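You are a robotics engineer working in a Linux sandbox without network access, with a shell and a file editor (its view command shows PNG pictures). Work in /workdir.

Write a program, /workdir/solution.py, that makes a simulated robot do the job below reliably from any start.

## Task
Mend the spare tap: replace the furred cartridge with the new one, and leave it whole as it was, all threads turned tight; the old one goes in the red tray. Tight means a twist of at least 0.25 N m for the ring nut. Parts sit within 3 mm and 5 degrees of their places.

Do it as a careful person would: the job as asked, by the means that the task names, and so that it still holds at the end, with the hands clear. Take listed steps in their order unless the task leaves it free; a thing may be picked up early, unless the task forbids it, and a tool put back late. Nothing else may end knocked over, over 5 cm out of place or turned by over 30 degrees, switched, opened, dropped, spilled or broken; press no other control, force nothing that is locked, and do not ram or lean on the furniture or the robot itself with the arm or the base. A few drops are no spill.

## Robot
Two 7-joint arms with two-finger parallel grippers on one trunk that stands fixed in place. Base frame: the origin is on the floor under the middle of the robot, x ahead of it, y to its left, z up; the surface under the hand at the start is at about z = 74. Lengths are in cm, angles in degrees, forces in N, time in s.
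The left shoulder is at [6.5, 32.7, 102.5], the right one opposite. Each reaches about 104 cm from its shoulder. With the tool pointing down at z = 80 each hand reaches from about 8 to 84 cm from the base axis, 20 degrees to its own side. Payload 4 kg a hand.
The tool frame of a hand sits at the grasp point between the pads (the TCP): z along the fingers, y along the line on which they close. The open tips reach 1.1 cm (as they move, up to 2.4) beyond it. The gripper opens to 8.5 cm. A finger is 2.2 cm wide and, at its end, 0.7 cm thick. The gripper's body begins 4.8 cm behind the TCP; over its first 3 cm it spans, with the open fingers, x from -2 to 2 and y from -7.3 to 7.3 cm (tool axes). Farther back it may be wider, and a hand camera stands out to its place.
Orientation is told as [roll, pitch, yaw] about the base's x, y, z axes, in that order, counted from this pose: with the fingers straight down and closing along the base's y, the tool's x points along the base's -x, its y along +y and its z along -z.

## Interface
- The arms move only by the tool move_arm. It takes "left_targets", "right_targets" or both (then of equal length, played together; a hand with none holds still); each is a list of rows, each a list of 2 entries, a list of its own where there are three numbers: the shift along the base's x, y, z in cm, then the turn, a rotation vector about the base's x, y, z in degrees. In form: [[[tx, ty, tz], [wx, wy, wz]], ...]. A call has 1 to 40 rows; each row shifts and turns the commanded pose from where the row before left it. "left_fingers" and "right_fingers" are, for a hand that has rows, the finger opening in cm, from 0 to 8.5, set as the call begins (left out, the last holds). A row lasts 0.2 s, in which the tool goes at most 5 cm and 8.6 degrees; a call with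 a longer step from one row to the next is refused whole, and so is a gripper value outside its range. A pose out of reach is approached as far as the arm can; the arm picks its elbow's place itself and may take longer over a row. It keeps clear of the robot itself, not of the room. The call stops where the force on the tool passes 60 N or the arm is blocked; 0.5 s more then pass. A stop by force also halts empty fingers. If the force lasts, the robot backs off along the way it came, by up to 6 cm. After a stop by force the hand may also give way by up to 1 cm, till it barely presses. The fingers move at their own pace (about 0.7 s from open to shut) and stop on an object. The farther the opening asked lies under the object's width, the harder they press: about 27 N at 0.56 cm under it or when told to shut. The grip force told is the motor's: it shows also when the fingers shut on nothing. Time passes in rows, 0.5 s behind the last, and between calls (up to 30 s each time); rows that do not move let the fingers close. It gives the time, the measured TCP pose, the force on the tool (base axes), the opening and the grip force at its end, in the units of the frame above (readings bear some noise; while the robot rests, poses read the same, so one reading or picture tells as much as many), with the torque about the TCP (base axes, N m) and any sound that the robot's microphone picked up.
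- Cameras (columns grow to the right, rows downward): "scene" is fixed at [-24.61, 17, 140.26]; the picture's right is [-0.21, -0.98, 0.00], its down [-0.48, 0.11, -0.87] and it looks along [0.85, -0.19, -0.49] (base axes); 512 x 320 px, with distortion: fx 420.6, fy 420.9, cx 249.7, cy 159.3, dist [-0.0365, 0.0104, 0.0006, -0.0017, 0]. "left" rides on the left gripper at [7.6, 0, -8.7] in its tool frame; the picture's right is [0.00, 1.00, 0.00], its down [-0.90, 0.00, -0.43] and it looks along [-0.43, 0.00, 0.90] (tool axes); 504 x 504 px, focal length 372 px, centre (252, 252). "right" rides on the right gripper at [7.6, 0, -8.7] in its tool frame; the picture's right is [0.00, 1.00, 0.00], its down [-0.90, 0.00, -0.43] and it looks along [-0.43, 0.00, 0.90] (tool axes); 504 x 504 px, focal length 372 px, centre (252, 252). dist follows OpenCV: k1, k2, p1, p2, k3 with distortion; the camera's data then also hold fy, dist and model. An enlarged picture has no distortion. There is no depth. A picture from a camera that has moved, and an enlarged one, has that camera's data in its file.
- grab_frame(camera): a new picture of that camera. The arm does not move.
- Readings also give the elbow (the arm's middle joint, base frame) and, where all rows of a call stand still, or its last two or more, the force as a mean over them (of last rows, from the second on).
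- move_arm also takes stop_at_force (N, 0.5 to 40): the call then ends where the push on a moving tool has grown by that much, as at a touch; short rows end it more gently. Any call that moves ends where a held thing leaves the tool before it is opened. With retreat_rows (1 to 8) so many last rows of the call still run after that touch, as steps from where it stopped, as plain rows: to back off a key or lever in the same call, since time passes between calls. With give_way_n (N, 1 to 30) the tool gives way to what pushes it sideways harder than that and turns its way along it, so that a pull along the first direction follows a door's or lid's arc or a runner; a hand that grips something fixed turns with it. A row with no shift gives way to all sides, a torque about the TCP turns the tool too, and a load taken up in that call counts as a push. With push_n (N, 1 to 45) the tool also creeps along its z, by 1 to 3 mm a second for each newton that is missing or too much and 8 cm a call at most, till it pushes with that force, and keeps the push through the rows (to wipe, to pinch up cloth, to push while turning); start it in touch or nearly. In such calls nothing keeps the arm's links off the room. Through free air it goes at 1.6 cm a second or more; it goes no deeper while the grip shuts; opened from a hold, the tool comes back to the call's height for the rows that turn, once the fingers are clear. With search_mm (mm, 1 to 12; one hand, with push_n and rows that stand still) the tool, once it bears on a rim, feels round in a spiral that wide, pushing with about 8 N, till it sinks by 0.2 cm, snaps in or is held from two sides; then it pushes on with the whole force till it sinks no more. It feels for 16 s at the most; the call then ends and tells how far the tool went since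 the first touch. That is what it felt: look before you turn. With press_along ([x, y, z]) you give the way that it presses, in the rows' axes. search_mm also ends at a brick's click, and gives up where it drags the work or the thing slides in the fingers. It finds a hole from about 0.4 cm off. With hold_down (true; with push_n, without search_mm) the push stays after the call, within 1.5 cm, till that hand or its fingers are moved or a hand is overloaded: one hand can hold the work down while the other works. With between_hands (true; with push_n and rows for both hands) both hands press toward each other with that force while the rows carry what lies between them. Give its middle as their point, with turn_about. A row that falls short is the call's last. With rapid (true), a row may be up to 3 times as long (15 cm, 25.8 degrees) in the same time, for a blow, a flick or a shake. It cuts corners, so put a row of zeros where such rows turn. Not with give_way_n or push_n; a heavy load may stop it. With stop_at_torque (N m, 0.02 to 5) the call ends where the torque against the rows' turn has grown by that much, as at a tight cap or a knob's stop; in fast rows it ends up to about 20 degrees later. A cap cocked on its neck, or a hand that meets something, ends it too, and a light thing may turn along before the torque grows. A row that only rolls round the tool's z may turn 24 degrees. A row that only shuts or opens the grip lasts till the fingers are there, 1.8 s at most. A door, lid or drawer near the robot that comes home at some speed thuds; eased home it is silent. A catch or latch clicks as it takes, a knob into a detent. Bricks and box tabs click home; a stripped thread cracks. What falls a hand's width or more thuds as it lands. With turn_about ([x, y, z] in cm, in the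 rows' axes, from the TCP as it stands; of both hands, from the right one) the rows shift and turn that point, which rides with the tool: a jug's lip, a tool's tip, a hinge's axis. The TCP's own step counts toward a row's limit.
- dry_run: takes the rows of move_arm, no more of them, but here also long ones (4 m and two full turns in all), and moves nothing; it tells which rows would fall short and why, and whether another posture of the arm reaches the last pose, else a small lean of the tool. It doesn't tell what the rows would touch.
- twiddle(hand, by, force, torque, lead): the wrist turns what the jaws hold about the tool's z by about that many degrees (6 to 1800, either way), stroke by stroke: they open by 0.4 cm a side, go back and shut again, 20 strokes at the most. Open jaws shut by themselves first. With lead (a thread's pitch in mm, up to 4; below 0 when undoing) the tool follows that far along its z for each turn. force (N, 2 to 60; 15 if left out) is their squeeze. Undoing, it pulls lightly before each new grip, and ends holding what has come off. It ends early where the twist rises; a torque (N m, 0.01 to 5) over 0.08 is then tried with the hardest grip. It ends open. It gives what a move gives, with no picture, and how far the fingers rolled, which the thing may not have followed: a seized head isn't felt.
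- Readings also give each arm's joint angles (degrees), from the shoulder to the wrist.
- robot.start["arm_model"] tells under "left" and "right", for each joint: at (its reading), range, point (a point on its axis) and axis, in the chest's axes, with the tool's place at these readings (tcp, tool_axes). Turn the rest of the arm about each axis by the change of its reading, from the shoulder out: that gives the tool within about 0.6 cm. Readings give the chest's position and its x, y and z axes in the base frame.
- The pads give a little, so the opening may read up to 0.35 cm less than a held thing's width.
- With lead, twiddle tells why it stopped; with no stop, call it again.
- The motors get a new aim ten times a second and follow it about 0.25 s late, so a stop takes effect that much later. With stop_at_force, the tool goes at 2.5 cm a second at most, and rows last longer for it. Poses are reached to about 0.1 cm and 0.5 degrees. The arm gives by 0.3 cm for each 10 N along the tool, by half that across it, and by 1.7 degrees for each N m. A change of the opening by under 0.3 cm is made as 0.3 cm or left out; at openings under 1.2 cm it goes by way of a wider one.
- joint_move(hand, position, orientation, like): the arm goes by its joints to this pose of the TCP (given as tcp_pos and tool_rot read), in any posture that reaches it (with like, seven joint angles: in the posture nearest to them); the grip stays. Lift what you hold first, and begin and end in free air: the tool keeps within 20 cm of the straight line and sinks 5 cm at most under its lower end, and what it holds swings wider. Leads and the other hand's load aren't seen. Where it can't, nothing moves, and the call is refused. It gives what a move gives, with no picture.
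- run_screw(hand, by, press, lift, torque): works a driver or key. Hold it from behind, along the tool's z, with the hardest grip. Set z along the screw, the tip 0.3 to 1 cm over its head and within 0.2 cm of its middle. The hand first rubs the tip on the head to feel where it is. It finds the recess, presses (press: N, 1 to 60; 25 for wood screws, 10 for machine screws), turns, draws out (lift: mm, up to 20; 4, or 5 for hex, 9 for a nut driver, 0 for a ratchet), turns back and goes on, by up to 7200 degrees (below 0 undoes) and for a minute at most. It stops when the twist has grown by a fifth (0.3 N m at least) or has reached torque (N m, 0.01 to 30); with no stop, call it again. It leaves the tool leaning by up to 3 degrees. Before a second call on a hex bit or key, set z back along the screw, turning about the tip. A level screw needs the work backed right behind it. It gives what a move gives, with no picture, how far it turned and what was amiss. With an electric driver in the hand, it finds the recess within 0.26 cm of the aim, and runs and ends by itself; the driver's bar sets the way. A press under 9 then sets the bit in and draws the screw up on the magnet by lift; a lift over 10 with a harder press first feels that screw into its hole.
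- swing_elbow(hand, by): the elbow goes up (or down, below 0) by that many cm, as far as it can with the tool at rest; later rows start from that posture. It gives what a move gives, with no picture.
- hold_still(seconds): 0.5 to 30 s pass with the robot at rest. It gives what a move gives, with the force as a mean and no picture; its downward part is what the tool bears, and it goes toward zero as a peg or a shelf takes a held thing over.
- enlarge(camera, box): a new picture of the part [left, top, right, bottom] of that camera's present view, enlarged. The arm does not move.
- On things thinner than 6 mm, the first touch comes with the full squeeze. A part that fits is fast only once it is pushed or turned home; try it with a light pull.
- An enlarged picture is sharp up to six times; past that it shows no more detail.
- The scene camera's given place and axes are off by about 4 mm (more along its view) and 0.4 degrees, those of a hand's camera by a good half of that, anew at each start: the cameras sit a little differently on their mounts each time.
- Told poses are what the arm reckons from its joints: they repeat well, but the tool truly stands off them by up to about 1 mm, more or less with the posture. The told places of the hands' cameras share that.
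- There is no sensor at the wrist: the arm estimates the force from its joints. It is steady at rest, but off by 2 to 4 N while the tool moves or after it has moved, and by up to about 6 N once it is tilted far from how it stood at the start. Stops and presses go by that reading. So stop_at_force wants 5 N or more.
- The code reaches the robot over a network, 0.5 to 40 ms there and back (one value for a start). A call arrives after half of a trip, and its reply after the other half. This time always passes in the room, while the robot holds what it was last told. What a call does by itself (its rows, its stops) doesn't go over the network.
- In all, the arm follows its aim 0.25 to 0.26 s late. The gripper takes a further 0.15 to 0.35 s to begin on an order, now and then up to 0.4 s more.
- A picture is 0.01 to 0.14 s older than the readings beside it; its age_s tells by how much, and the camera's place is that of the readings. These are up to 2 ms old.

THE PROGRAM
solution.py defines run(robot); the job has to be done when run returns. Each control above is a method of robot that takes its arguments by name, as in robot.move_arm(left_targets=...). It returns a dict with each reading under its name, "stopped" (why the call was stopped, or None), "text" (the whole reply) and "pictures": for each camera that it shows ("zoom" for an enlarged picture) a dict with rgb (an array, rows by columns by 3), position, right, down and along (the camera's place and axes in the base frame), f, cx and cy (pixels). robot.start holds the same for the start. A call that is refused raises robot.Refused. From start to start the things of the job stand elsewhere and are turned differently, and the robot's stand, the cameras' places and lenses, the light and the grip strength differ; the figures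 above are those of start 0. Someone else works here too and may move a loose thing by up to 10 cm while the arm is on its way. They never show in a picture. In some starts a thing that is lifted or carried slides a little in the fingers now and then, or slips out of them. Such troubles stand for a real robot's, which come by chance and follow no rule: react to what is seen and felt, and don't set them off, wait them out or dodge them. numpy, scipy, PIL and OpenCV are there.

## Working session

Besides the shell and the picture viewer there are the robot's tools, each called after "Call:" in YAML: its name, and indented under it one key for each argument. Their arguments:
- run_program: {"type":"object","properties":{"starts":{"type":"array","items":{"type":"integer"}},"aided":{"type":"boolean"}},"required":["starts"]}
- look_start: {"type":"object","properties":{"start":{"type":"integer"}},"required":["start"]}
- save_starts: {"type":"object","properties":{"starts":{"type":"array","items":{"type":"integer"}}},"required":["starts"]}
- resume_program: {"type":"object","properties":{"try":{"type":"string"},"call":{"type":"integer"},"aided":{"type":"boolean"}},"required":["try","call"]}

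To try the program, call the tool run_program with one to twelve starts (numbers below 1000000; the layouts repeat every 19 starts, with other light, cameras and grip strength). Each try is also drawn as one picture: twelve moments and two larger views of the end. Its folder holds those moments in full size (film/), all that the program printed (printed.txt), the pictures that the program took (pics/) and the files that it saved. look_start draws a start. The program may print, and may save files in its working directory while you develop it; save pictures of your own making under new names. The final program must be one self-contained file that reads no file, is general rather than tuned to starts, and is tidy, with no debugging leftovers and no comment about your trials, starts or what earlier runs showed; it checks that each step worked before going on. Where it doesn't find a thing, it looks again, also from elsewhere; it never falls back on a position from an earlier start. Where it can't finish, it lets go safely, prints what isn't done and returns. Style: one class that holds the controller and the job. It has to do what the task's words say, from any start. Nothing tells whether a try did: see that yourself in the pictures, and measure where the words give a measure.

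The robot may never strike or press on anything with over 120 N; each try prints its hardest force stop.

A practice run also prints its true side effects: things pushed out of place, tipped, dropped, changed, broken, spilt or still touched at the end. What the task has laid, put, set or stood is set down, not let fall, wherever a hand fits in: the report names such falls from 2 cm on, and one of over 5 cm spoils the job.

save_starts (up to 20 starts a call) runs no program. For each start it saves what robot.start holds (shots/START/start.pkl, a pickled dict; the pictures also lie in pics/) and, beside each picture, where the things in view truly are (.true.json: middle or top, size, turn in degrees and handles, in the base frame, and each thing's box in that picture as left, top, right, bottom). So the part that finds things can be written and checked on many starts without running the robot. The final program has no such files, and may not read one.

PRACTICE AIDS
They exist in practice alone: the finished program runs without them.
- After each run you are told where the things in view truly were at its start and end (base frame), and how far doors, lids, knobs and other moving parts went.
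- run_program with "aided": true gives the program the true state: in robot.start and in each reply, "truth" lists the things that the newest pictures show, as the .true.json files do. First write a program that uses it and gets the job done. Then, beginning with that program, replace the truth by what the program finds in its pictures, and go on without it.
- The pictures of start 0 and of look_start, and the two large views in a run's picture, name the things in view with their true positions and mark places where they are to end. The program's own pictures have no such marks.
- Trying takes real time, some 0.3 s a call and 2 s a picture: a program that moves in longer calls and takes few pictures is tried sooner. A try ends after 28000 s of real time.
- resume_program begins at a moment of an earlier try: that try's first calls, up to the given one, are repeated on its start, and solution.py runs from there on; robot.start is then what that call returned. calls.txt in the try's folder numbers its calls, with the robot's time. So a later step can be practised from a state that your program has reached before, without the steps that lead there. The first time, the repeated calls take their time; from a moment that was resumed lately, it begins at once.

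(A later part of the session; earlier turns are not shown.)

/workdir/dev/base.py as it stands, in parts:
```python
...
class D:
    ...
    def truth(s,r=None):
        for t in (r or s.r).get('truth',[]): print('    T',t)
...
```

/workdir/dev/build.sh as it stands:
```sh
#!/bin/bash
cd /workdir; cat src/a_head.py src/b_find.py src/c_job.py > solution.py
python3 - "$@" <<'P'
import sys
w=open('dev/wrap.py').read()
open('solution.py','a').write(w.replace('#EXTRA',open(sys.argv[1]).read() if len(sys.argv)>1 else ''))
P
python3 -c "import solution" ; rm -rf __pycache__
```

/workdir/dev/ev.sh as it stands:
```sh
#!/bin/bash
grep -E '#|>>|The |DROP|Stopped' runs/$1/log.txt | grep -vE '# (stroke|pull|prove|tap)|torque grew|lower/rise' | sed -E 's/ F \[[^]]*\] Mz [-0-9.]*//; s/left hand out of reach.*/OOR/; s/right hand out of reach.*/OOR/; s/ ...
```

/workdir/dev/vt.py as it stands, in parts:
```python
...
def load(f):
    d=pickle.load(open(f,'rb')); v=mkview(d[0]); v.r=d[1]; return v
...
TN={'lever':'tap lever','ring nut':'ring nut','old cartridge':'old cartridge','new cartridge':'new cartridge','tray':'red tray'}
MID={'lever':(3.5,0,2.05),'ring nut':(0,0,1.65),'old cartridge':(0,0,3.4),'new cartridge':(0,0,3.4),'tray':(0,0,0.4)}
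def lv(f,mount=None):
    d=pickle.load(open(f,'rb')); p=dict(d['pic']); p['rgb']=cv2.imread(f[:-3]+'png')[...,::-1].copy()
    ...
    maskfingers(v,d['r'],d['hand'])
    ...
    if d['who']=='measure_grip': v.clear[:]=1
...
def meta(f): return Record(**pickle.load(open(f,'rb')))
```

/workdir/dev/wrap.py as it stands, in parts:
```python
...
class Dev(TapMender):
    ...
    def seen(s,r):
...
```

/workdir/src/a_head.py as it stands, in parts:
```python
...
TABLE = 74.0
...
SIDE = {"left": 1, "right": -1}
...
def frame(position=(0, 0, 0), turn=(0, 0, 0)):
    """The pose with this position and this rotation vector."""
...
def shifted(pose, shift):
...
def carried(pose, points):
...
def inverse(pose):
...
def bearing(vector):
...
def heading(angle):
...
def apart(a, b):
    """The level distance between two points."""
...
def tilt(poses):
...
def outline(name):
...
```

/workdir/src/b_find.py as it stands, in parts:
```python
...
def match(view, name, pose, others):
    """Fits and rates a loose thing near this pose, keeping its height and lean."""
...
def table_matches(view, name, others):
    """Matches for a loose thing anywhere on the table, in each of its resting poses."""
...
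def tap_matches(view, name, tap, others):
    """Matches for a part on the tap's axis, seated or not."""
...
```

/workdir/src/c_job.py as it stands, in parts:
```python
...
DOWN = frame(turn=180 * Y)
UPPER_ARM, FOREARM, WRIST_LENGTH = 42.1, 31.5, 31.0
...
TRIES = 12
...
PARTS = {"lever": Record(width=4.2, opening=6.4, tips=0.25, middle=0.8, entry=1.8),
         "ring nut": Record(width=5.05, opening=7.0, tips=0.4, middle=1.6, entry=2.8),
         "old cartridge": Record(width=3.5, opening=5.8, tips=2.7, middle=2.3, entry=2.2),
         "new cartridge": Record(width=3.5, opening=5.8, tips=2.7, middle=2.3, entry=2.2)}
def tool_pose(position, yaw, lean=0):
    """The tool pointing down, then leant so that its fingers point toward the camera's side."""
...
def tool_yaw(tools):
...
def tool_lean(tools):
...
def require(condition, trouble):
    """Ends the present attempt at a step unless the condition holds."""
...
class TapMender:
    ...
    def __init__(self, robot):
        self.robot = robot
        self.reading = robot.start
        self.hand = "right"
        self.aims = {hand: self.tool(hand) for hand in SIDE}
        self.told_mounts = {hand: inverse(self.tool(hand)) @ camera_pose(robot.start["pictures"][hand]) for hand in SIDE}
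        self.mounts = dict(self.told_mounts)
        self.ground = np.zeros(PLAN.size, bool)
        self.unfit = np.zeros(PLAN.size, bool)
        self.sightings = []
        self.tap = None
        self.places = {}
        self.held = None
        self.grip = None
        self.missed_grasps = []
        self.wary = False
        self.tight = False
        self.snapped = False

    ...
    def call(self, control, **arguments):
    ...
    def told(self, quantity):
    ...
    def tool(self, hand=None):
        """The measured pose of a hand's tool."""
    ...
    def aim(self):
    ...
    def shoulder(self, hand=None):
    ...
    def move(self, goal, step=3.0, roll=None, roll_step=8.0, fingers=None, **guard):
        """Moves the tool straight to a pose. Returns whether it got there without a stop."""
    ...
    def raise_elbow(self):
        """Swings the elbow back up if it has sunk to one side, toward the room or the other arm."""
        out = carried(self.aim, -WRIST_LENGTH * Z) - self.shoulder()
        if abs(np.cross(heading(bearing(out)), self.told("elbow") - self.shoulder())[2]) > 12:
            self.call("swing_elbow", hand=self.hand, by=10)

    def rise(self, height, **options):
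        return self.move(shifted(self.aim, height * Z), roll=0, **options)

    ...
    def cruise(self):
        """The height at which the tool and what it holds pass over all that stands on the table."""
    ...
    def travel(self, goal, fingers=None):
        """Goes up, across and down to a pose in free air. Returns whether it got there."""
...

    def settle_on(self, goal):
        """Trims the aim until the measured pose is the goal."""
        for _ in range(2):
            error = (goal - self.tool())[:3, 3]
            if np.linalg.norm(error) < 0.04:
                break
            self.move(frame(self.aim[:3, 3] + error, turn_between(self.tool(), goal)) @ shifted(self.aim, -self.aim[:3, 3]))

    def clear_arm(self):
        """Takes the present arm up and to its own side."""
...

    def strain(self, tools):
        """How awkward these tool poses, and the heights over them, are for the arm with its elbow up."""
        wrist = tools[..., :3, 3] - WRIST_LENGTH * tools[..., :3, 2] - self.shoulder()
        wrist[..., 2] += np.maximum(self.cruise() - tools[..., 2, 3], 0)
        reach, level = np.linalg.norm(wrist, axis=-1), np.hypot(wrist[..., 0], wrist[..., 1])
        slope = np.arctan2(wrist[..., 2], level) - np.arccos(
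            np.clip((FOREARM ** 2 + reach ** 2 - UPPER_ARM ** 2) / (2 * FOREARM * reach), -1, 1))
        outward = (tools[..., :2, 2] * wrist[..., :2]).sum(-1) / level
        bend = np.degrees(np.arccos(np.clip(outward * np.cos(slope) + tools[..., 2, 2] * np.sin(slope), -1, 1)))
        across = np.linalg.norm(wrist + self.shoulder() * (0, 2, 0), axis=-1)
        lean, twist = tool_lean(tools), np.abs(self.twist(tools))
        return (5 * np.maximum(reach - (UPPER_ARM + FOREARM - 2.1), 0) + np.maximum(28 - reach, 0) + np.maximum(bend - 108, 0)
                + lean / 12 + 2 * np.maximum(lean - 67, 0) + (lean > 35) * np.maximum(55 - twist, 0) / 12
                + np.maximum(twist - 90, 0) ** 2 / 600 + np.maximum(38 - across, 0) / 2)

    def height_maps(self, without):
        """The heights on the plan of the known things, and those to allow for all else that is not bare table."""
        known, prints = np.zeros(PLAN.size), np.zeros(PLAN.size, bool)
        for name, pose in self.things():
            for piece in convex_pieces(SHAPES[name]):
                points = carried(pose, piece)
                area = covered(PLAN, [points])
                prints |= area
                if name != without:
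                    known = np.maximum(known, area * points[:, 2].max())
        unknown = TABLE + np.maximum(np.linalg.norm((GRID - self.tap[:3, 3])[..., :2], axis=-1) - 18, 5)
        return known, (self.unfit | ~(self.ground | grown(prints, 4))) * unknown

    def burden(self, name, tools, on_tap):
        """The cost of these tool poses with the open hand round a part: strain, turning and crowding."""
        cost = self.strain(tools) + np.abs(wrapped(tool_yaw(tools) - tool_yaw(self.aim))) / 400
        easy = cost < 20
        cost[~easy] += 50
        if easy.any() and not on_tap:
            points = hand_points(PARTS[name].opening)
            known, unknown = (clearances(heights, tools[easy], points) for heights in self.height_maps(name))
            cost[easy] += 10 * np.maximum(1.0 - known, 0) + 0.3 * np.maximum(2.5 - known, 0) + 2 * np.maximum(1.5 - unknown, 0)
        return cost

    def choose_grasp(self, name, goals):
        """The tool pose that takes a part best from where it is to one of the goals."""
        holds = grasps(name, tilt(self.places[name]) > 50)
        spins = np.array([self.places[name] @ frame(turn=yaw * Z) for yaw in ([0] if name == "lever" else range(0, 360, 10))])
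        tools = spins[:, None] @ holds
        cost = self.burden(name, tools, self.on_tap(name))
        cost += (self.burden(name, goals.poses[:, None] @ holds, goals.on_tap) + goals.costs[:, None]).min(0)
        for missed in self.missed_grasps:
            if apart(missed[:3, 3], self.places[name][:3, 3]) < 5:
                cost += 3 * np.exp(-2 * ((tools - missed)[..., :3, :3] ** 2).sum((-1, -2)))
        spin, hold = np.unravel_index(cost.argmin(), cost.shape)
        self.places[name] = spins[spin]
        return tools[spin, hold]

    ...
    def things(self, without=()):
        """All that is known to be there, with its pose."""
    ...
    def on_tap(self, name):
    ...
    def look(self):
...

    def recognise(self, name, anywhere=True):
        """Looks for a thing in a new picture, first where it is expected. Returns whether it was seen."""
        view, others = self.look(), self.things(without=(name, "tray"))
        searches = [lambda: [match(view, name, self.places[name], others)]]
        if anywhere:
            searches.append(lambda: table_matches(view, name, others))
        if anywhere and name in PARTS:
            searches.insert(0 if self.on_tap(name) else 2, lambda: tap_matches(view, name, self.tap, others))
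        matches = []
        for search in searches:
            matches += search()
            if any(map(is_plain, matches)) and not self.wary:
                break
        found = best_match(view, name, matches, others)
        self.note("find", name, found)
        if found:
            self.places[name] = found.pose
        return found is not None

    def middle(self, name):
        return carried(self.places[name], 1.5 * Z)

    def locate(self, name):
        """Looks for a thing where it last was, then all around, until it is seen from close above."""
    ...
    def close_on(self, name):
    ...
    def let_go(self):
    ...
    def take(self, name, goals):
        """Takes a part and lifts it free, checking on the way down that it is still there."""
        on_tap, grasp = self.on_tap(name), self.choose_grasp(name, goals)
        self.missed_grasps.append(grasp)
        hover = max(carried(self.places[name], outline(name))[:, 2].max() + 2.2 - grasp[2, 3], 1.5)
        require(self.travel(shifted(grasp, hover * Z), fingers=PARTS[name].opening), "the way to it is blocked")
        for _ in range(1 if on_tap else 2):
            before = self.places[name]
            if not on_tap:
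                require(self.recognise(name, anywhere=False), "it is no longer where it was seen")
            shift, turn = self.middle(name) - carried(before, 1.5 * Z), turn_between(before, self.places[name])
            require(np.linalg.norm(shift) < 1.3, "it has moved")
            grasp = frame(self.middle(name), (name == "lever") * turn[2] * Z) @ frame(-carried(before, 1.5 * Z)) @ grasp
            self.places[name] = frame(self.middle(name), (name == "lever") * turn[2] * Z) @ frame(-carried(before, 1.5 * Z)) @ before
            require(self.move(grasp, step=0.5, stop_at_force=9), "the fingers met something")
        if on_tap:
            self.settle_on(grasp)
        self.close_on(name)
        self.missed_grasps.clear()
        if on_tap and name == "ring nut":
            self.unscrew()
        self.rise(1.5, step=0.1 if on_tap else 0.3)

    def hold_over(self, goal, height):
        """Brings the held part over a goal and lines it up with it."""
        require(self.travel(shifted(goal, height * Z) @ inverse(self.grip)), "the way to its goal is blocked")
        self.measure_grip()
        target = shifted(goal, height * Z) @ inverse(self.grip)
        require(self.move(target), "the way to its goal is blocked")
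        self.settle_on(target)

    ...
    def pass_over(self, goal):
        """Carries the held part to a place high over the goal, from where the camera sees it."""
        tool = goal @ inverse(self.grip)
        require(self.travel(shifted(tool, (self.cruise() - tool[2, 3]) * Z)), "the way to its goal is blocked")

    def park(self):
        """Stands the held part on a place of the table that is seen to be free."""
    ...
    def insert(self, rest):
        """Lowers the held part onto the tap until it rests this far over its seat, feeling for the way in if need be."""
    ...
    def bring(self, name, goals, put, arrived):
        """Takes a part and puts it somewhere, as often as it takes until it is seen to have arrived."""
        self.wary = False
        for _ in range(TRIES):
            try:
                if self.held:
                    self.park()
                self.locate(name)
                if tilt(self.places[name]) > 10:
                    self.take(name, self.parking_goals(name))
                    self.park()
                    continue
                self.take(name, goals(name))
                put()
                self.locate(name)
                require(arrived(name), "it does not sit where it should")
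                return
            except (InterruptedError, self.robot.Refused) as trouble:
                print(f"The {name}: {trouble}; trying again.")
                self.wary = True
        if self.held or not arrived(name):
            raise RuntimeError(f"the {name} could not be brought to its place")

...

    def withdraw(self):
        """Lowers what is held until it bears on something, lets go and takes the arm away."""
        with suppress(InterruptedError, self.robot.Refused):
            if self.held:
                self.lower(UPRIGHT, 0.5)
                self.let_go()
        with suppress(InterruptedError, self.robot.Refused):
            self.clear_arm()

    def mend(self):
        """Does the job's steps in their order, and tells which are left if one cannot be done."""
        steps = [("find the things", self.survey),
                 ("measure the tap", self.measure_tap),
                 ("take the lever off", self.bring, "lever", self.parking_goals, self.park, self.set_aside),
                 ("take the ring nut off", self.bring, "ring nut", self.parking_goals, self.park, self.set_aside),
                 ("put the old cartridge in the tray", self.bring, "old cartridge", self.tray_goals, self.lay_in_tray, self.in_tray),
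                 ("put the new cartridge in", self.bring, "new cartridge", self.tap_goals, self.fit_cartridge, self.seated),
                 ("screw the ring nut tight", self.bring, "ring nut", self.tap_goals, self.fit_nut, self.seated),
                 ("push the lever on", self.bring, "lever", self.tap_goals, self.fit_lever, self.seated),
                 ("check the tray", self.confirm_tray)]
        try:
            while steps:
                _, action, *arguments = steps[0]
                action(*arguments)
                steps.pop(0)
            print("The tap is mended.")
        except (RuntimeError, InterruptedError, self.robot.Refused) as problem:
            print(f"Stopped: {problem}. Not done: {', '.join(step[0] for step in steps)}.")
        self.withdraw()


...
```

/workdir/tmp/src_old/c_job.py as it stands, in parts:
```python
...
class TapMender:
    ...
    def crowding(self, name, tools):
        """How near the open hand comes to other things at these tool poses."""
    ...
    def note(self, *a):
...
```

```bash
cd /workdir && bash dev/ev.sh 027_start4 | tail -60
```

```text
The ring nut: it slipped out of the fingers.
 # find ring nut None v57 [42.5, 1.9, 85.9] 51
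 # find ring nut None v58 [42.5, 1.9, 85.9] 51
 # find ring nut v59 at [41.3 1.3 83.3] tilt 45 err [-0.19 -0.07 -1.43] ttilt 51 c 0.78 s 0.64 v 1.00
 # find ring nut v60 at [41.3 1.3 84.9] tilt 51 err [-0.05 -0.04 0.08] ttilt 51 c 0.56 s 0.71 v 1.00
 # grip ring nut v62 at [52.8 -5.6 77.2] tilt 0 err [0.04 0.02 0.21] ttilt 1 [0.7] in tool [0.23 0.01 3.29]
 # setdown 0.24
 # find ring nut v63 at [52.7 -5.8 74. ] tilt 0 err [-0.04 -0.05 0.05] c 0.62 s 0.76 v 1.00
 # find ring nut v64 at [52.6 -5.8 74. ] tilt 0 err [-0.08 -0.07 0.05] c 0.74 s 0.64 v 1.00
 # find ring nut v65 at [52.6 -5.8 74. ] tilt 0 err [-0.08 -0.07 0.05] c 0.67 s 0.54 v 1.00
 # grip ring nut v66 at [41. 1.2 87.9] tilt 0 err [0.04 0. 0.21] [0.72] in tool [0.18 0.01 2.46]
 # insert ring nut 0.26
512 867.5 regrip_nut/raise_elbow l [40.94, 1.05, 85.1] [0.0, 0.1, -117.8] g 6.99 J [-19, 50, -88] E [19, 12, 136] >> OOR
578 1008.5 regrip_nut/raise_elbow l [41.01, 1.11, 84.7] [0.0, -0.2, -117.0] g 7.07 J [-20, 50, -87] E [19, 12, 136] >> OOR
 # find ring nut v67 at [41. 1.1 81.8] tilt 0 err [ 0.01 -0. 0.15] c 0.59 s 0.75 v 1.00
 # find lever v68 at [38.9 13. 74. ] tilt 0 err [-0.1 -0.01 0.05] eyaw 0.4 c 0.82 s 0.60 v 1.00
 # find lever v69 at [38.9 12.9 74. ] tilt 0 err [-0.06 -0.03 0.05] eyaw -0.7 c 0.80 s 0.68 v 1.00
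 # find lever v70 at [38.9 12.9 74. ] tilt 0 err [-0.09 -0.08 0.05] eyaw 0.2 c 0.68 s 0.66 v 0.98
DROP lever [32.8, 12.7, 75.6] 90
The lever: it slipped out of the fingers.
 # find lever v71 at [36. 15.2 76.1] tilt 90 err [-0.07 0.14 0.01] eyaw 88.4 ttilt 90 c 0.58 s 0.47 v 1.00
 # find lever v72 at [36. 15.1 76.1] tilt 90 err [ 0.03 -0.02 0.01] eyaw 90.2 ttilt 90 c 0.68 s 0.51 v 1.00
 # find lever None v73 [32.8, 12.7, 75.6] 90
The lever: it is no longer where it was seen.
 # find lever v74 at [36. 15.1 76.1] tilt 90 err [-0.01 -0.09 0.01] eyaw 90.2 ttilt 90 c 0.55 s 0.43 v 1.00
 # find lever v75 at [35.9 15.1 76.1] tilt 90 err [-0.09 -0.06 0.01] eyaw 89.9 ttilt 90 c 0.40 s 0.54 v 0.88
 # find lever v76 at [35.9 15.1 76.1] tilt 90 err [-0.09 -0.01 0.01] eyaw 89.9 ttilt 90 c 0.35 s 0.58 v 0.81
 # grip lever v78 at [40.9 14.5 78.8] tilt 90 err [ 0.04 -0.07 0.14] eyaw 92.2 ttilt 90 [0.52] in tool [0.92 0.02 1.4 ]
 # setdown 0.11
 # find lever v79 at [41. 14.6 76.1] tilt 90 err [-0.01 -0.02 0.01] eyaw 90.1 ttilt 90 c 0.57 s 0.45 v 1.00
 # find lever None v80 [37.5, 12.6, 75.6] 90
The lever: it is no longer where it was seen.
 # find lever v81 at [41. 14.6 76.1] tilt 90 err [ 0. -0.05 0.01] eyaw 91.0 ttilt 90 c 0.55 s 0.43 v 1.00
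 # find lever None v82 [37.5, 12.6, 75.6] 90
The lever: it is no longer where it was seen.
 # find lever v83 at [41. 14.6 76.1] tilt 90 err [ 0.04 -0.03 0.01] eyaw 90.9 ttilt 90 c 0.55 s 0.45 v 1.00
 # find lever None v84 [37.5, 12.6, 75.6] 90
The lever: it is no longer where it was seen.
 # find lever v85 at [41. 14.5 76.1] tilt 90 err [-0.05 -0.08 0.01] eyaw 89.7 ttilt 90 c 0.57 s 0.43 v 1.00
 # find lever v86 at [41.1 14.5 76.1] tilt 90 err [0.09 0.01 0.01] eyaw 89.1 ttilt 90 c 0.41 s 0.57 v 1.00
 # find lever v87 at [41.2 14.5 76.1] tilt 90 err [ 0.13 -0.02 0.01] eyaw 89.0 ttilt 90 c 0.41 s 0.65 v 0.97
683 1265.8 travel/travel l [33.57, 14.93, 91.1] [-10.3, 63.7, 58.4] g 4.11 J [-41, 62, 155] E [31, 49, 132] >> the left forearm leant on something, up to 57 N | stopped i
The lever: the way to its goal is blocked.
684 1267.2 travel/rise l [33.54, 15.03, 92.93] [-10.1, 63.8, 58.6] g 4.11 J [-41, 64, 153] E [29, 49, 134] >> the left upper arm leant on something, up to 17 N
688 1270.5 travel/travel l [33.91, 14.81, 91.24] [-10.4, 63.8, 58.0] g 4.11 J [-40, 62, 154] E [31, 49, 132] >> the left forearm leant on something, up to 50 N | stopped 
The lever: the way to its goal is blocked.
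689 1271.8 travel/rise l [33.95, 14.92, 93.0] [-10.4, 63.8, 58.2] g 4.11 J [-41, 64, 152] E [30, 49, 134] >> the left upper arm leant on something, up to 17 N
693 1275.0 travel/travel l [33.95, 14.82, 91.31] [-9.5, 64.0, 58.8] g 4.11 J [-40, 63, 153] E [31, 49, 132] >> the left forearm leant on something, up to 44 N | stopped i
The lever: the way to its goal is blocked.
694 1276.3 travel/rise l [33.99, 14.95, 92.9] [-9.3, 64.2, 59.1] g 4.11 J [-40, 65, 152] E [30, 49, 133] >> the left upper arm leant on something, up to 20 N
698 1280.4 travel/travel l [33.85, 14.78, 91.21] [-10.0, 63.7, 57.9] g 4.11 J [-42, 64, 155] E [31, 48, 133] >> the left upper arm leant on something, up to 41 N | stoppe
The lever: the way to its goal is blocked.
703 1285.2 travel/travel l [34.11, 14.98, 91.07] [-10.4, 63.8, 58.2] g 4.11 J [-42, 64, 155] E [31, 48, 132] >> the left forearm leant on something, up to 68 N | stopped 
The lever: the way to its goal is blocked.
704 1286.5 travel/rise l [34.2, 15.01, 92.93] [-10.8, 63.8, 57.9] g 4.11 J [-42, 66, 154] E [30, 48, 134] >> the left forearm leant on something, up to 13 N
708 1289.8 travel/travel l [34.34, 14.98, 90.96] [-10.9, 63.5, 57.9] g 4.11 J [-42, 63, 155] E [31, 49, 132] >> the left forearm leant on something, up to 68 N | stopped 
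The lever: the way to its goal is blocked.
Stopped: the lever could not be brought to its place. Not done: push the lever on, check the tray.
710 1292.8 let_go/set_fingers l [34.87, 15.17, 90.46] [-12.7, 62.4, 56.6] g 6.45 J [-42, 62, 156] E [31, 49, 132] >> the left forearm leant on something, up to 9 N | hear
711 1293.5 clear_arm/rise l [34.84, 15.16, 93.09] [-12.4, 62.3, 56.8] g 6.45 J [-42, 65, 153] E [29, 48, 134] >> the left forearm leant on something, up to 9 N
```

```bash
cd /workdir && grep -nE 'DROP|Stopped' runs/027_start6/log.txt; awk '/ J \[/{print}' runs/027_start6/log.txt | sed -E 's/ F \[[^]]*\] Mz [-0-9.]*//; s/right hand out of reach.*/OOR/; s/ +/ /g' | cut -c1-150 | grep -nE 'J \[[-0-9]+, (-|[0-9],|1[0-9],|2[0-9],)' | head -40; python3 -c "
import pickle
s=pickle.load(open('shots/0/start.pkl','rb'))
for h in ('left','right'):
    print(h)
    m=s['arm_model'][h]
    print(m if not isinstance(m,dict) else {k:(v if k!='joints' else '') for k,v in m.items()})
    if isinstance(m,dict) and 'joints' in m:
        for j in m['joints']: print(j)
"
```

```text
35:DROP lever [58.0, -23.3, 76.0] 0
172:DROP ring nut [39.9, -3.1, 75.6] 0
236:DROP old cartridge [53.8, 5.0, 77.4] 0
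304:DROP new cartridge [62.1, -0.1, 77.4] 0
384:DROP ring nut [52.6, 11.5, 75.6] 0
610:DROP lever [64.6, 7.4, 76.0] 0
736:Stopped: the lever was not found. Not done: push the lever on, check the tray.
20: 24 53.1 travel/travel r [57.17, -21.18, 93.0] [23.6, 19.6, -84.9] g 4.2 J [12, 24, 75] E [24, -45, 139] 
21: 25 55.7 travel/raise_elbow r [57.2, -21.17, 93.0] [23.6, 19.6, -84.9] g 4.2 J [-38, 28, 119] E [23, -34, 141] >> OOR
22: 26 57.2 travel/travel r [57.24, -21.13, 93.04] [37.0, 28.3, -79.4] g 4.2 J [-65, 6, 159] E [23, -49, 137] 
23: 27 59.1 travel/raise_elbow r [57.23, -21.12, 92.99] [36.9, 28.3, -79.4] g 4.2 J [-86, 21, 175] E [23, -41, 140] >> OOR
24: 28 65.0 travel/travel r [57.23, -21.1, 79.77] [37.0, 28.3, -79.4] g 4.2 J [-37, -24, 150] E [33, -61, 119] 
25: 29 66.9 travel/set_fingers r [57.23, -21.09, 79.77] [37.0, 28.3, -79.4] g 8.51 J [-37, -24, 150] E [33, -61, 119] 
26: 30 68.9 pass_over/travel r [57.23, -21.09, 79.77] [37.0, 28.3, -79.4] g 8.51 J [-37, -24, 150] E [33, -61, 119] 
27: 32 70.5 let_go/set_fingers r [57.23, -21.09, 79.77] [37.0, 28.3, -79.4] g 6.44 J [-37, -24, 150] E [33, -61, 119] 
28: 33 72.0 travel/rise r [57.22, -21.12, 93.16] [36.9, 28.3, -79.5] g 6.44 J [-52, 4, 146] E [23, -50, 137] 
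29: 34 73.2 travel/travel r [57.21, -21.17, 93.14] [23.6, 19.7, -85.0] g 6.44 J [-34, 28, 116] E [23, -35, 141] 
123:135 254.8 travel/travel r [38.35, -8.5, 93.12] [15.4, 23.7, -77.2] g 5.07 J [-5, 21, 76] E [18, -39, 142] 
124:136 255.9 travel/travel r [38.35, -8.51, 93.09] [24.8, 34.6, -72.6] g 5.07 J [-8, 3, 87] E [22, -48, 139] 
125:137 260.2 travel/raise_elbow r [38.32, -8.48, 93.06] [24.6, 34.5, -72.6] g 5.07 J [-83, 28, 161] E [16, -35, 143] >> OOR
126:138 269.2 travel/travel r [38.26, -8.45, 79.81] [24.7, 34.6, -72.6] g 5.07 J [-20, -28, 117] E [38, -50, 124] 
127:139 271.1 travel/set_fingers r [38.32, -8.51, 79.82] [24.8, 34.1, -72.5] g 8.51 J [-21, -28, 117] E [38, -50, 124] 
128:140 273.1 pass_over/travel r [38.32, -8.51, 79.82] [24.8, 34.1, -72.5] g 8.51 J [-21, -28, 117] E [38, -50, 124] 
129:142 274.7 let_go/set_fingers r [38.32, -8.51, 79.82] [24.8, 34.1, -72.5] g 7.03 J [-21, -28, 117] E [38, -50, 124] 
130:143 276.2 travel/rise r [38.27, -8.51, 93.08] [24.7, 33.9, -72.6] g 7.03 J [-31, 4, 110] E [21, -46, 140] 
131:144 277.2 travel/travel r [38.31, -8.47, 93.01] [15.5, 23.3, -77.0] g 7.03 J [-22, 23, 92] E [16, -36, 143] 
168:189 347.6 travel/travel r [48.85, 3.58, 92.98] [-28.8, 10.8, 125.8] g 3.47 J [-18, 24, -81] E [11, -12, 138] 
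169:190 348.6 travel/travel r [48.84, 3.63, 92.96] [-44.3, 15.4, 122.0] g 3.47 J [-19, -2, -86] E [7, -9, 137] 
170:191 352.0 travel/raise_elbow r [48.85, 3.6, 92.97] [-44.3, 15.3, 122.0] g 3.47 J [-80, -19, -20] E [14, -15, 140] >> OOR
171:192 353.3 travel/travel r [48.79, 3.66, 92.99] [-60.0, 18.9, 117.8] g 3.47 J [-50, -46, -56] E [16, -12, 137] 
172:193 359.2 travel/travel r [48.85, 3.58, 79.41] [-60.0, 18.9, 117.7] g 3.47 J [-40, -63, -74] E [23, -2, 125] 
173:194 360.9 travel/set_fingers r [48.85, 3.59, 79.49] [-59.9, 18.9, 117.7] g 8.51 J [-40, -63, -74] E [23, -2, 125] 
174:195 362.9 pass_over/travel r [48.85, 3.59, 79.49] [-59.9, 18.9, 117.7] g 8.51 J [-40, -63, -74] E [23, -2, 125] 
175:197 364.5 let_go/set_fingers r [48.85, 3.59, 79.49] [-59.9, 18.9, 117.7] g 5.85 J [-40, -63, -74] E [23, -2, 125] 
176:198 366.0 travel/rise r [48.82, 3.54, 92.9] [-59.9, 18.9, 117.8] g 5.85 J [-50, -46, -56] E [17, -12, 138] 
177:199 367.4 travel/travel r [48.88, 3.64, 92.92] [-44.3, 15.2, 122.0] g 5.85 J [-79, -17, -22] E [13, -15, 140] 
178:200 369.2 travel/travel r [48.83, 3.65, 92.88] [-29.1, 10.7, 125.9] g 5.85 J [-137, -28, 45] E [20, -20, 140] 
179:201 370.3 travel/travel r [48.82, 3.68, 92.86] [-14.5, 5.5, 127.6] g 5.85 J [-152, -50, 63] E [26, -22, 138] 
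180:202 371.2 travel/travel r [48.82, 3.67, 92.83] [-0.1, -0.1, 128.3] g 5.85 J [-160, -72, 74] E [32, -21, 133] 
181:203 372.1 travel/travel r [53.02, 4.96, 92.89] [0.0, -0.1, 128.3] g 5.85 J [-156, -78, 76] E [35, -20, 130] 
182:204 373.7 travel/travel r [52.96, 4.91, 92.87] [0.0, -0.1, 128.3] g 8.51 J [-156, -78, 76] E [35, -20, 130] 
183:206 376.0 travel/travel r [53.84, 4.98, 92.86] [0.0, -0.2, 147.7] g 5.85 J [-152, -80, 94] E [36, -20, 129] 
184:207 380.8 travel/travel r [53.8, 4.96, 82.78] [0.0, -0.2, 147.5] g 5.85 J [-150, -67, 91] E [38, -20, 126] 
185:209 383.1 _run_code/take r [53.84, 5.01, 78.75] [0.0, -0.2, 147.5] g 5.85 J [-148, -63, 90] E [40, -19, 124] 
186:211 384.0 _run_code/take r [53.79, 5.12, 78.77] [0.0, -0.2, 147.5] g 5.85 J [-148, -63, 90] E [39, -19, 124] 
187:212 385.8 close_on/set_fingers r [53.71, 5.06, 78.84] [0.0, -0.2, 147.5] g 3.47 J [-149, -62, 90] E [39, -19, 124] 
188:213 387.3 take/rise r [53.73, 5.07, 80.29] [0.0, -0.2, 147.5] g 3.47 J [-150, -64, 90] E [39, -19, 125] 
left
{'at': [122.11, -29.79, 73.09, 93.19, 28.56, 95.44, 131.56], 'range': [[-175.0, 175.0], [-126.0, 126.0], [-175.0, 175.0], [2.0, 145.0], [-175.0, 175.0], [-117.0, 117.0], [-175.0, 175.0]], 'point': [[6.0, 33.0, -12.84], [6.46, 32.71, 0.0], [12.55, 41.23, 18.26], [17.67, 49.73, 36.82], [31.0, 33.86, 39.12], [37.98, 25.96, 40.14], [37.99, 25.94, 23.39]], 'axis': [[0.0, 0.0, -1.0], [0.8471, -0.5315, 0.0], [0.264, 0.4208, 0.8679], [0.6877, 0.5488, -0.4753], [0.6605, -0.7447, 0.0959], [0.7481, 0.6636, 0.0007], [0.0013, -0.0004, -1.0]], 'slides': [False, False, False, False, False, False, False], 'tcp': [38.01, 25.94, 9.19], 'tool_axes': [[-1.0, -0.0003, -0.0013], [-0.0003, 1.0, -0.0004], [0.0013, -0.0004, -1.0]]}
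right
{'at': [38.55, 12.28, -1.51, 73.9, 0.3, 93.81, 139.96], 'range': [[-175.0, 175.0], [-126.0, 126.0], [-175.0, 175.0], [2.0, 145.0], [-175.0, 175.0], [-117.0, 117.0], [-175.0, 175.0]], 'point': [[6.0, -33.0, -12.84], [6.34, -33.42, 0.0], [10.23, -31.13, 20.56], [13.32, -27.85, 41.12], [28.85, -14.0, 42.51], [36.93, -7.19, 43.22], [36.92, -7.17, 26.47]], 'axis': [[0.0, 0.0, 1.0], [-0.6232, 0.7821, 0.0], [-0.1664, -0.1326, -0.9771], [-0.6431, 0.7658, 0.0056], [-0.7643, -0.6414, -0.0667], [-0.6428, 0.766, 0.0003], [0.0, -0.0004, 1.0]], 'slides': [False, False, False, False, False, False, False], 'tcp': [36.92, -7.16, 12.27], 'tool_axes': [[-1.0, 0.0006, 0.0], [0.0006, 1.0, 0.0004], [0.0, 0.0004, -1.0]]}
```

```bash
cd /workdir && cat > tmp/t5.py <<'E'
exec(open('dev/vt.py').read())
import re
for run in ['027_start9','027_start4','027_start6','026_start2','026_start4','024_start19','024_start20']:
    for f in sorted(glob.glob(f'runs/{run}/v*.pkl')):
        d=meta(f)
        if d.who!='take': continue
        v=lv(f); T=v.tool
        name=min((k for k in d.places if k!='tray'),key=lambda k:np.linalg.norm(carried(d.places[k],1.5*Z)-carried(T,5*Z)))
        others=[(k,p) for k,p in v.things if k not in(name,'tray')]
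        m=match(v,name,d.places[name],others)
        if not(m.credible and m.colour>0.2 and m.score>1.65 and m.sight>0.35): print(run,f[-7:-4],name,round(tilt(m.pose)),'c %.2f s %.2f v %.2f d %.2f'%(m.colour,m.support,m.sight,apart(m.pose[:3,3],d.places[name][:3,3])),d.truth[TN[name]]['centre'],carried(m.pose,MID[name]))
E
python3 tmp/t5.py
```

```text
027_start9 v52 lever 173 c 0.28 s 0.44 v 1.00 d 0.25 [55.9, -20.4, 74.8] [ 56.58 -20.08  75.37]
027_start9 v54 lever 173 c 0.30 s 0.44 v 1.00 d 0.13 [55.9, -20.4, 74.8] [ 56.58 -20.08  75.37]
027_start9 v56 lever 173 c 0.34 s 0.45 v 1.00 d 0.12 [55.9, -20.4, 74.8] [ 56.55 -20.06  75.37]
027_start9 v58 lever 173 c 0.31 s 0.44 v 1.00 d 0.10 [55.9, -20.4, 74.8] [ 56.56 -20.08  75.37]
027_start9 v60 lever 173 c 0.36 s 0.50 v 1.00 d 0.03 [55.9, -20.4, 74.8] [ 56.64 -20.12  75.37]
027_start9 v62 lever 173 c 0.32 s 0.46 v 1.00 d 0.09 [55.9, -20.4, 74.8] [ 56.51 -20.12  75.37]
027_start9 v65 lever 173 c 0.34 s 0.49 v 1.00 d 0.05 [55.9, -20.4, 74.8] [ 56.6  -20.1   75.37]
027_start9 v67 lever 173 c 0.76 s 0.48 v 0.81 d 0.34 [55.9, -20.4, 74.8] [ 55.84 -20.55  75.37]
027_start9 v70 lever 0 c 0.61 s 0.29 v 1.00 d 0.54 [55.9, -20.4, 74.8] [ 56.1  -20.67  76.05]
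027_start4 v19 ring nut 180 c 0.91 s 0.43 v 1.00 d 0.23 [64.2, -7.5, 75.6] [64.35 -7.45 75.65]
027_start4 v73 lever 90 c 0.39 s 0.52 v 0.89 d 0.11 [32.8, 12.7, 75.6] [32.72 12.65 75.61]
027_start4 v80 lever 90 c 0.41 s 0.50 v 0.89 d 0.04 [37.5, 12.6, 75.6] [37.45 12.61 75.61]
027_start4 v82 lever 90 c 0.40 s 0.51 v 0.88 d 0.05 [37.5, 12.6, 75.6] [37.43 12.58 75.61]
027_start4 v84 lever 90 c 0.40 s 0.52 v 0.87 d 0.10 [37.5, 12.6, 75.6] [37.43 12.58 75.61]
026_start4 v37 old cartridge 90 c -0.03 s 0.23 v 0.41 d 1.33 [52.3, 20.7, 77.4] [39.09  0.34 75.75]
```

```bash
cd /workdir && cp -r src tmp/src_027 && python3 - <<'E'
import re
p='src/c_job.py'; s=open(p).read()
def rep(a,b,n=1):
    global s
    assert s.count(a)==n,(a,s.count(a))
    s=s.replace(a,b)
rep("        self.missed_grasps = []\n","        self.setbacks = []\n")
rep('''        if abs(np.cross(heading(bearing(out)), self.told("elbow") - self.shoulder())[2]) > 12:
''','''        elbow = self.told("elbow") - self.shoulder()
        if abs(np.cross(heading(bearing(out)), elbow)[2]) > 12 or elbow[1] * SIDE[self.hand] > 11:
''')
rep('''    def settle_on(self, goal):''','''    def reach(self, goal, fingers=None):
        """Travels to a pose that the job needs. One that proves out of reach is avoided from then on."""
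        if not self.travel(goal, fingers):
            self.setbacks.append((goal, 12))
            raise InterruptedError("the way is blocked")

    def settle_on(self, goal):''')
a=s.index('    def strain(self, tools):'); b=s.index('    def height_maps')
s=s[:a]+'''    def strain(self, tools):
        """How awkward these tool poses, and the heights over them, are for the arm with its elbow up."""
        wrist = tools[..., :3, 3] - WRIST_LENGTH * tools[..., :3, 2] - self.shoulder()
        wrist = np.array([wrist, wrist + np.maximum(self.cruise() - tools[..., 2, 3:], 0) * Z])
        reach, level = np.linalg.norm(wrist, axis=-1), np.hypot(wrist[..., 0], wrist[..., 1])
        slope = np.arctan2(wrist[..., 2], level) - np.arccos(
            np.clip((FOREARM ** 2 + reach ** 2 - UPPER_ARM ** 2) / (2 * FOREARM * reach), -1, 1))
        outward, upward = (tools[..., :2, 2] * wrist[..., :2]).sum(-1) / level, tools[..., 2, 2]
        bend = np.degrees(np.arccos(np.clip(outward * np.cos(slope) + upward * np.sin(slope), -1, 1)))
        droop = np.degrees(slope + np.pi / 2 - np.arctan2(outward, -upward))
        across = np.linalg.norm(wrist + self.shoulder() * (0, 2, 0), axis=-1)
        lean, twist = tool_lean(tools), np.abs(self.twist(tools))
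        excesses = [5 * (reach - (UPPER_ARM + FOREARM - 2.1)), 28 - reach, bend - 108, 22 - droop, (38 - across) / 2,
                    (lean > 35) * (wrist[..., 1] * SIDE[self.hand] + 6)]
        return (np.maximum(excesses, 0).sum(0).max(0) + lean / 12 + 2 * np.maximum(lean - 67, 0)
                + (lean > 35) * np.maximum(55 - twist, 0) / 12 + np.maximum(twist - 90, 0) ** 2 / 600)

'''+s[b:]
rep('''a part: strain, turning and crowding."""''','''a part: strain, turning, setbacks and crowding."""''')
rep('''        easy = cost < 20
''','''        for setback, weight in self.setbacks:
            near = np.linalg.norm((tools - setback)[..., :2, 3], axis=-1) < 8
            cost += weight * near * np.exp(-2 * ((tools - setback)[..., :3, :3] ** 2).sum((-1, -2)))
        easy = cost < 20
''')
rep('''        for missed in self.missed_grasps:
            if apart(missed[:3, 3], self.places[name][:3, 3]) < 5:
                cost += 3 * np.exp(-2 * ((tools - missed)[..., :3, :3] ** 2).sum((-1, -2)))
''','')
a=s.index('    def recognise(self'); b=s.index('        matches = []\n        for search')
s=s[:a]+'''    def recognise(self, name):
        """Looks for a thing in a new picture, first where it is expected. Returns whether it was seen."""
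        view, others = self.look(), self.things(without=(name, "tray"))
        searches = [lambda: [match(view, name, self.places[name], others)], lambda: table_matches(view, name, others)]
        if name in PARTS:
            searches.insert(0 if self.on_tap(name) else 2, lambda: tap_matches(view, name, self.tap, others))
'''+s[b:]
rep('''    def middle(self, name):''','''    def follow(self, name):
        """Checks in a new picture that a loose part is still in its place. Returns the small change that is seen."""
        before = self.places[name]
        found = match(self.look(), name, before, self.things(without=(name, "tray")))
        near = apart(found.pose[:3, 3], before[:3, 3]) < 0.5
        self.note("find", name, found)
        require(found.colour > 0.2 and found.support > (0.38 if near else 0.5), "it is no longer where it was seen")
        self.places[name] = found.pose
        require(apart(found.pose[:3, 3], before[:3, 3]) < 1.3, "it has moved")
        return found.pose @ inverse(before)

    def middle(self, name):''')
a=s.index('        self.missed_grasps.append(grasp)'); b=s.index('        if on_tap and name == "ring nut":')
s=s[:a]+'''        self.setbacks.append((grasp, 3))
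        hover = max(carried(self.places[name], outline(name))[:, 2].max() + 2.2 - grasp[2, 3], 1.5)
        self.reach(shifted(grasp, hover * Z), fingers=PARTS[name].opening)
        for _ in range(1 if on_tap else 2):
            grasp = grasp if on_tap else self.follow(name) @ grasp
            require(self.move(grasp, step=0.5, stop_at_force=12), "the fingers met something")
        if on_tap:
            self.settle_on(grasp)
        self.close_on(name)
        self.setbacks.pop()
'''+s[b:]
rep('''        require(self.travel(shifted(goal, height * Z) @ inverse(self.grip)), "the way to its goal is blocked")
''','''        self.reach(shifted(goal, height * Z) @ inverse(self.grip))
''')
rep('''        require(self.move(target), "the way to its goal is blocked")''','''        require(self.move(target), "the way is blocked")''')
rep('''        require(self.travel(shifted(tool, (self.cruise() - tool[2, 3]) * Z)), "the way to its goal is blocked")''','''        self.reach(shifted(tool, (self.cruise() - tool[2, 3]) * Z))''')
rep('''        self.wary = False
        for _ in range(TRIES):''','''        self.wary, self.setbacks = False, []
        for _ in range(TRIES):''')
a=s.index('    def withdraw(self):'); b=s.index('    def mend(self):')
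s=s[:a]+'''    def set_down_here(self):
        """Lowers the held part, with the tool pointing down, until it bears on what is under it, and lets go."""
        self.travel(tool_pose((*self.aim[:2, 3], self.cruise()), tool_yaw(self.aim)))
        self.rise(TABLE - self.aim[2, 3], step=0.3, stop_at_force=8)
        self.let_go()

    def withdraw(self):
        """Sets down what is still held and takes the arm away."""
        for release in (self.park, self.set_down_here):
            with suppress(InterruptedError, self.robot.Refused):
                if self.held:
                    release()
        with suppress(InterruptedError, self.robot.Refused):
            self.clear_arm()

'''+s[b:]
open(p,'w').write(s)
E
cat > dev/flip.py <<'E'
class X_(Dev):
    def mend(s):
        s.hand='left'; s.clear_arm(); s.hand='right'
        T=lambda lean: tool_pose((48.85,3.6,100),-60 if 0 else 215,lean)
        s.travel(tool_pose((48.85,3.6,100),128))
        def pose(rpy):
            P=frame((48.85,3.6,100)); P[:3,:3]=Rotation.from_euler('xyz',rpy,degrees=True).as_matrix(); return P@DOWN
        s.move(pose([-70,20,116])); s.move(tool_pose((48.85,3.6,100),128))
        print('The J',s.told('joint angles'))
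        like=s.robot.start['right_joint angles']
        for P,R in [([40,-15,112],[0,0,180]),([37,-7,115],[0,0,0])]:
            try:
                s.call('joint_move',hand='right',position=P,orientation=R,like=like); print('The JM',s.told('joint angles')); break
            except s.robot.Refused as e: print('The refused',e)
Job=X_
E
bash dev/build.sh dev/flip.py
```

```text
(no output)
```

Call:
run_program:
  starts: [6]
  aided: true

```text
start 6: the program ran to its end; ended at 43 s after 17 calls; force stops 0; side effects: none; picture: runs/028_start6/film.png
truly, at the start (base frame, cm): new cartridge middle [59.5, 3.6, 77.4], turned -47.0 degrees; ring nut middle [51.0, -7.0, 83.3], turned -45.0 degrees; tap lever middle [48.5, -9.5, 87.4], turned -45.0 degrees; red tray top [63.1, -10.0, 74.4], turned 169.0 degrees; blue caramel jar middle [65.8, -26.8, 76.2], turned -45.0 degrees; red tray middle [63.1, -10.0, 75.1], turned 169.0 degrees; red jam jar middle [72.9, -19.7, 76.2], turned -45.0 degrees
truly, at the end (base frame, cm): new cartridge middle [59.5, 3.6, 77.4], turned -47.0 degrees; ring nut middle [51.0, -7.0, 83.3], turned -45.0 degrees; tap lever middle [48.5, -9.5, 87.4], turned -45.0 degrees; red tray top [63.1, -10.0, 74.4], turned 169.0 degrees; striped tea towel middle [55.7, 57.1, 100.8], its own corners [[68.3, 45.9, 88.7], [45.9, 68.1, 87.4], [44.0, 68.0, 89.9], [65.5, 45.8, 88.7]], 6% lying open; red tray middle [63.1, -10.0, 75.1], turned 169.0 degrees
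 The J [27.8, 39.6, -26.5, 61.7, -163.5, -82.0, 76.9] The JM [-102.7, -39.6, -75.3, 80.8, -40.1, 106.4, 17.9] right looks 0 cpu 0 grip 0.1 Ez 134.5 Ey -23.12 -6.1  inserts 0 twists
```

```bash
cd /workdir && python3 - <<'E'
p='src/c_job.py'; s=open(p).read()
def rep(a,b,n=1):
    global s
    assert s.count(a)==n,(a,s.count(a))
    s=s.replace(a,b)
rep('''    def rise(self, height, **options):''','''    def restore_posture(self):
        """Returns to the arm's first posture, high over the table, if the wrist has bent over backward."""
        if self.told("joint angles")[5] < 0:
            position, orientation, like = (self.robot.start[f"{self.hand}_{quantity}"]
                                           for quantity in ("tcp_pos", "tool_rot", "joint angles"))
            self.travel(tool_pose(position, tool_yaw(self.aim)))
            if self.aim[2, 3] > TABLE + 30:
                self.call("joint_move", hand=self.hand, position=position, orientation=orientation, like=like)
                self.aims[self.hand] = self.tool()

    def rise(self, height, **options):''')
rep('''                    self.park()
                self.locate(name)
                if tilt''','''                    self.park()
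                self.restore_posture()
                self.locate(name)
                if tilt''')
open(p,'w').write(s)
s=open('dev/flip.py').read()
s=s[:s.index("        like=")]+"        s.restore_posture(); print('The JM',s.told('joint angles'))\n        s.travel(tool_pose((55,0,95),200)); print('The after',s.told('joint angles'))\nJob=X_\n"
open('dev/flip.py','w').write(s)
E
bash dev/build.sh dev/flip.py
```

```text
(no output)
```

Call:
run_program:
  starts: [6]
  aided: true

```text
start 6: the program ran to its end; ended at 57 s after 20 calls; force stops 0; side effects: none; picture: runs/029_start6/film.png
truly, at the start (base frame, cm): new cartridge middle [59.5, 3.6, 77.4], turned -47.0 degrees; ring nut middle [51.0, -7.0, 83.3], turned -45.0 degrees; tap lever middle [48.5, -9.5, 87.4], turned -45.0 degrees; red tray top [63.1, -10.0, 74.4], turned 169.0 degrees; blue caramel jar middle [65.8, -26.8, 76.2], turned -45.0 degrees; red tray middle [63.1, -10.0, 75.1], turned 169.0 degrees; red jam jar middle [72.9, -19.7, 76.2], turned -45.0 degrees
truly, at the end (base frame, cm): new cartridge middle [59.5, 3.6, 77.4], turned -47.0 degrees; ring nut middle [51.0, -7.0, 83.3], turned -45.0 degrees; tap lever middle [48.5, -9.5, 87.4], turned -45.0 degrees; red tray top [63.1, -10.0, 74.4], turned 169.0 degrees; red tray middle [63.1, -10.0, 75.1], turned 169.0 degrees; red jam jar middle [72.9, -19.7, 76.2], turned -45.0 degrees; mixer tap leaflet middle [83.3, 13.2, 87.3], turned -43.0 degrees; blue caramel jar middle [65.8, -26.8, 76.2], turned -45.0 degrees; striped tea towel middle [55.7, 57.1, 100.8], its own corners [[68.3, 45.9, 88.7], [45.9, 68.1, 87.4], [44.0, 68.0, 89.9], [65.5, 45.8, 88.7]], 6% lying open
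 The J [28.3, 39.5, -25.9, 61.7, -163.6, -82.0, 77.0] The JM [-25.1, 21.3, -66.2, 87.6, 19.7, 84.2, 138.5] The after [25.6, 44.4, -19.1, 60.0, 14.1, 77.5, -22.8] right looks 0 cpu 0 grip 0.2 Ez 132.7 Ey -40.09 -9.19  inserts 0 twists
```

```bash
cd /workdir && bash dev/build.sh
```

```text
(no output)
```

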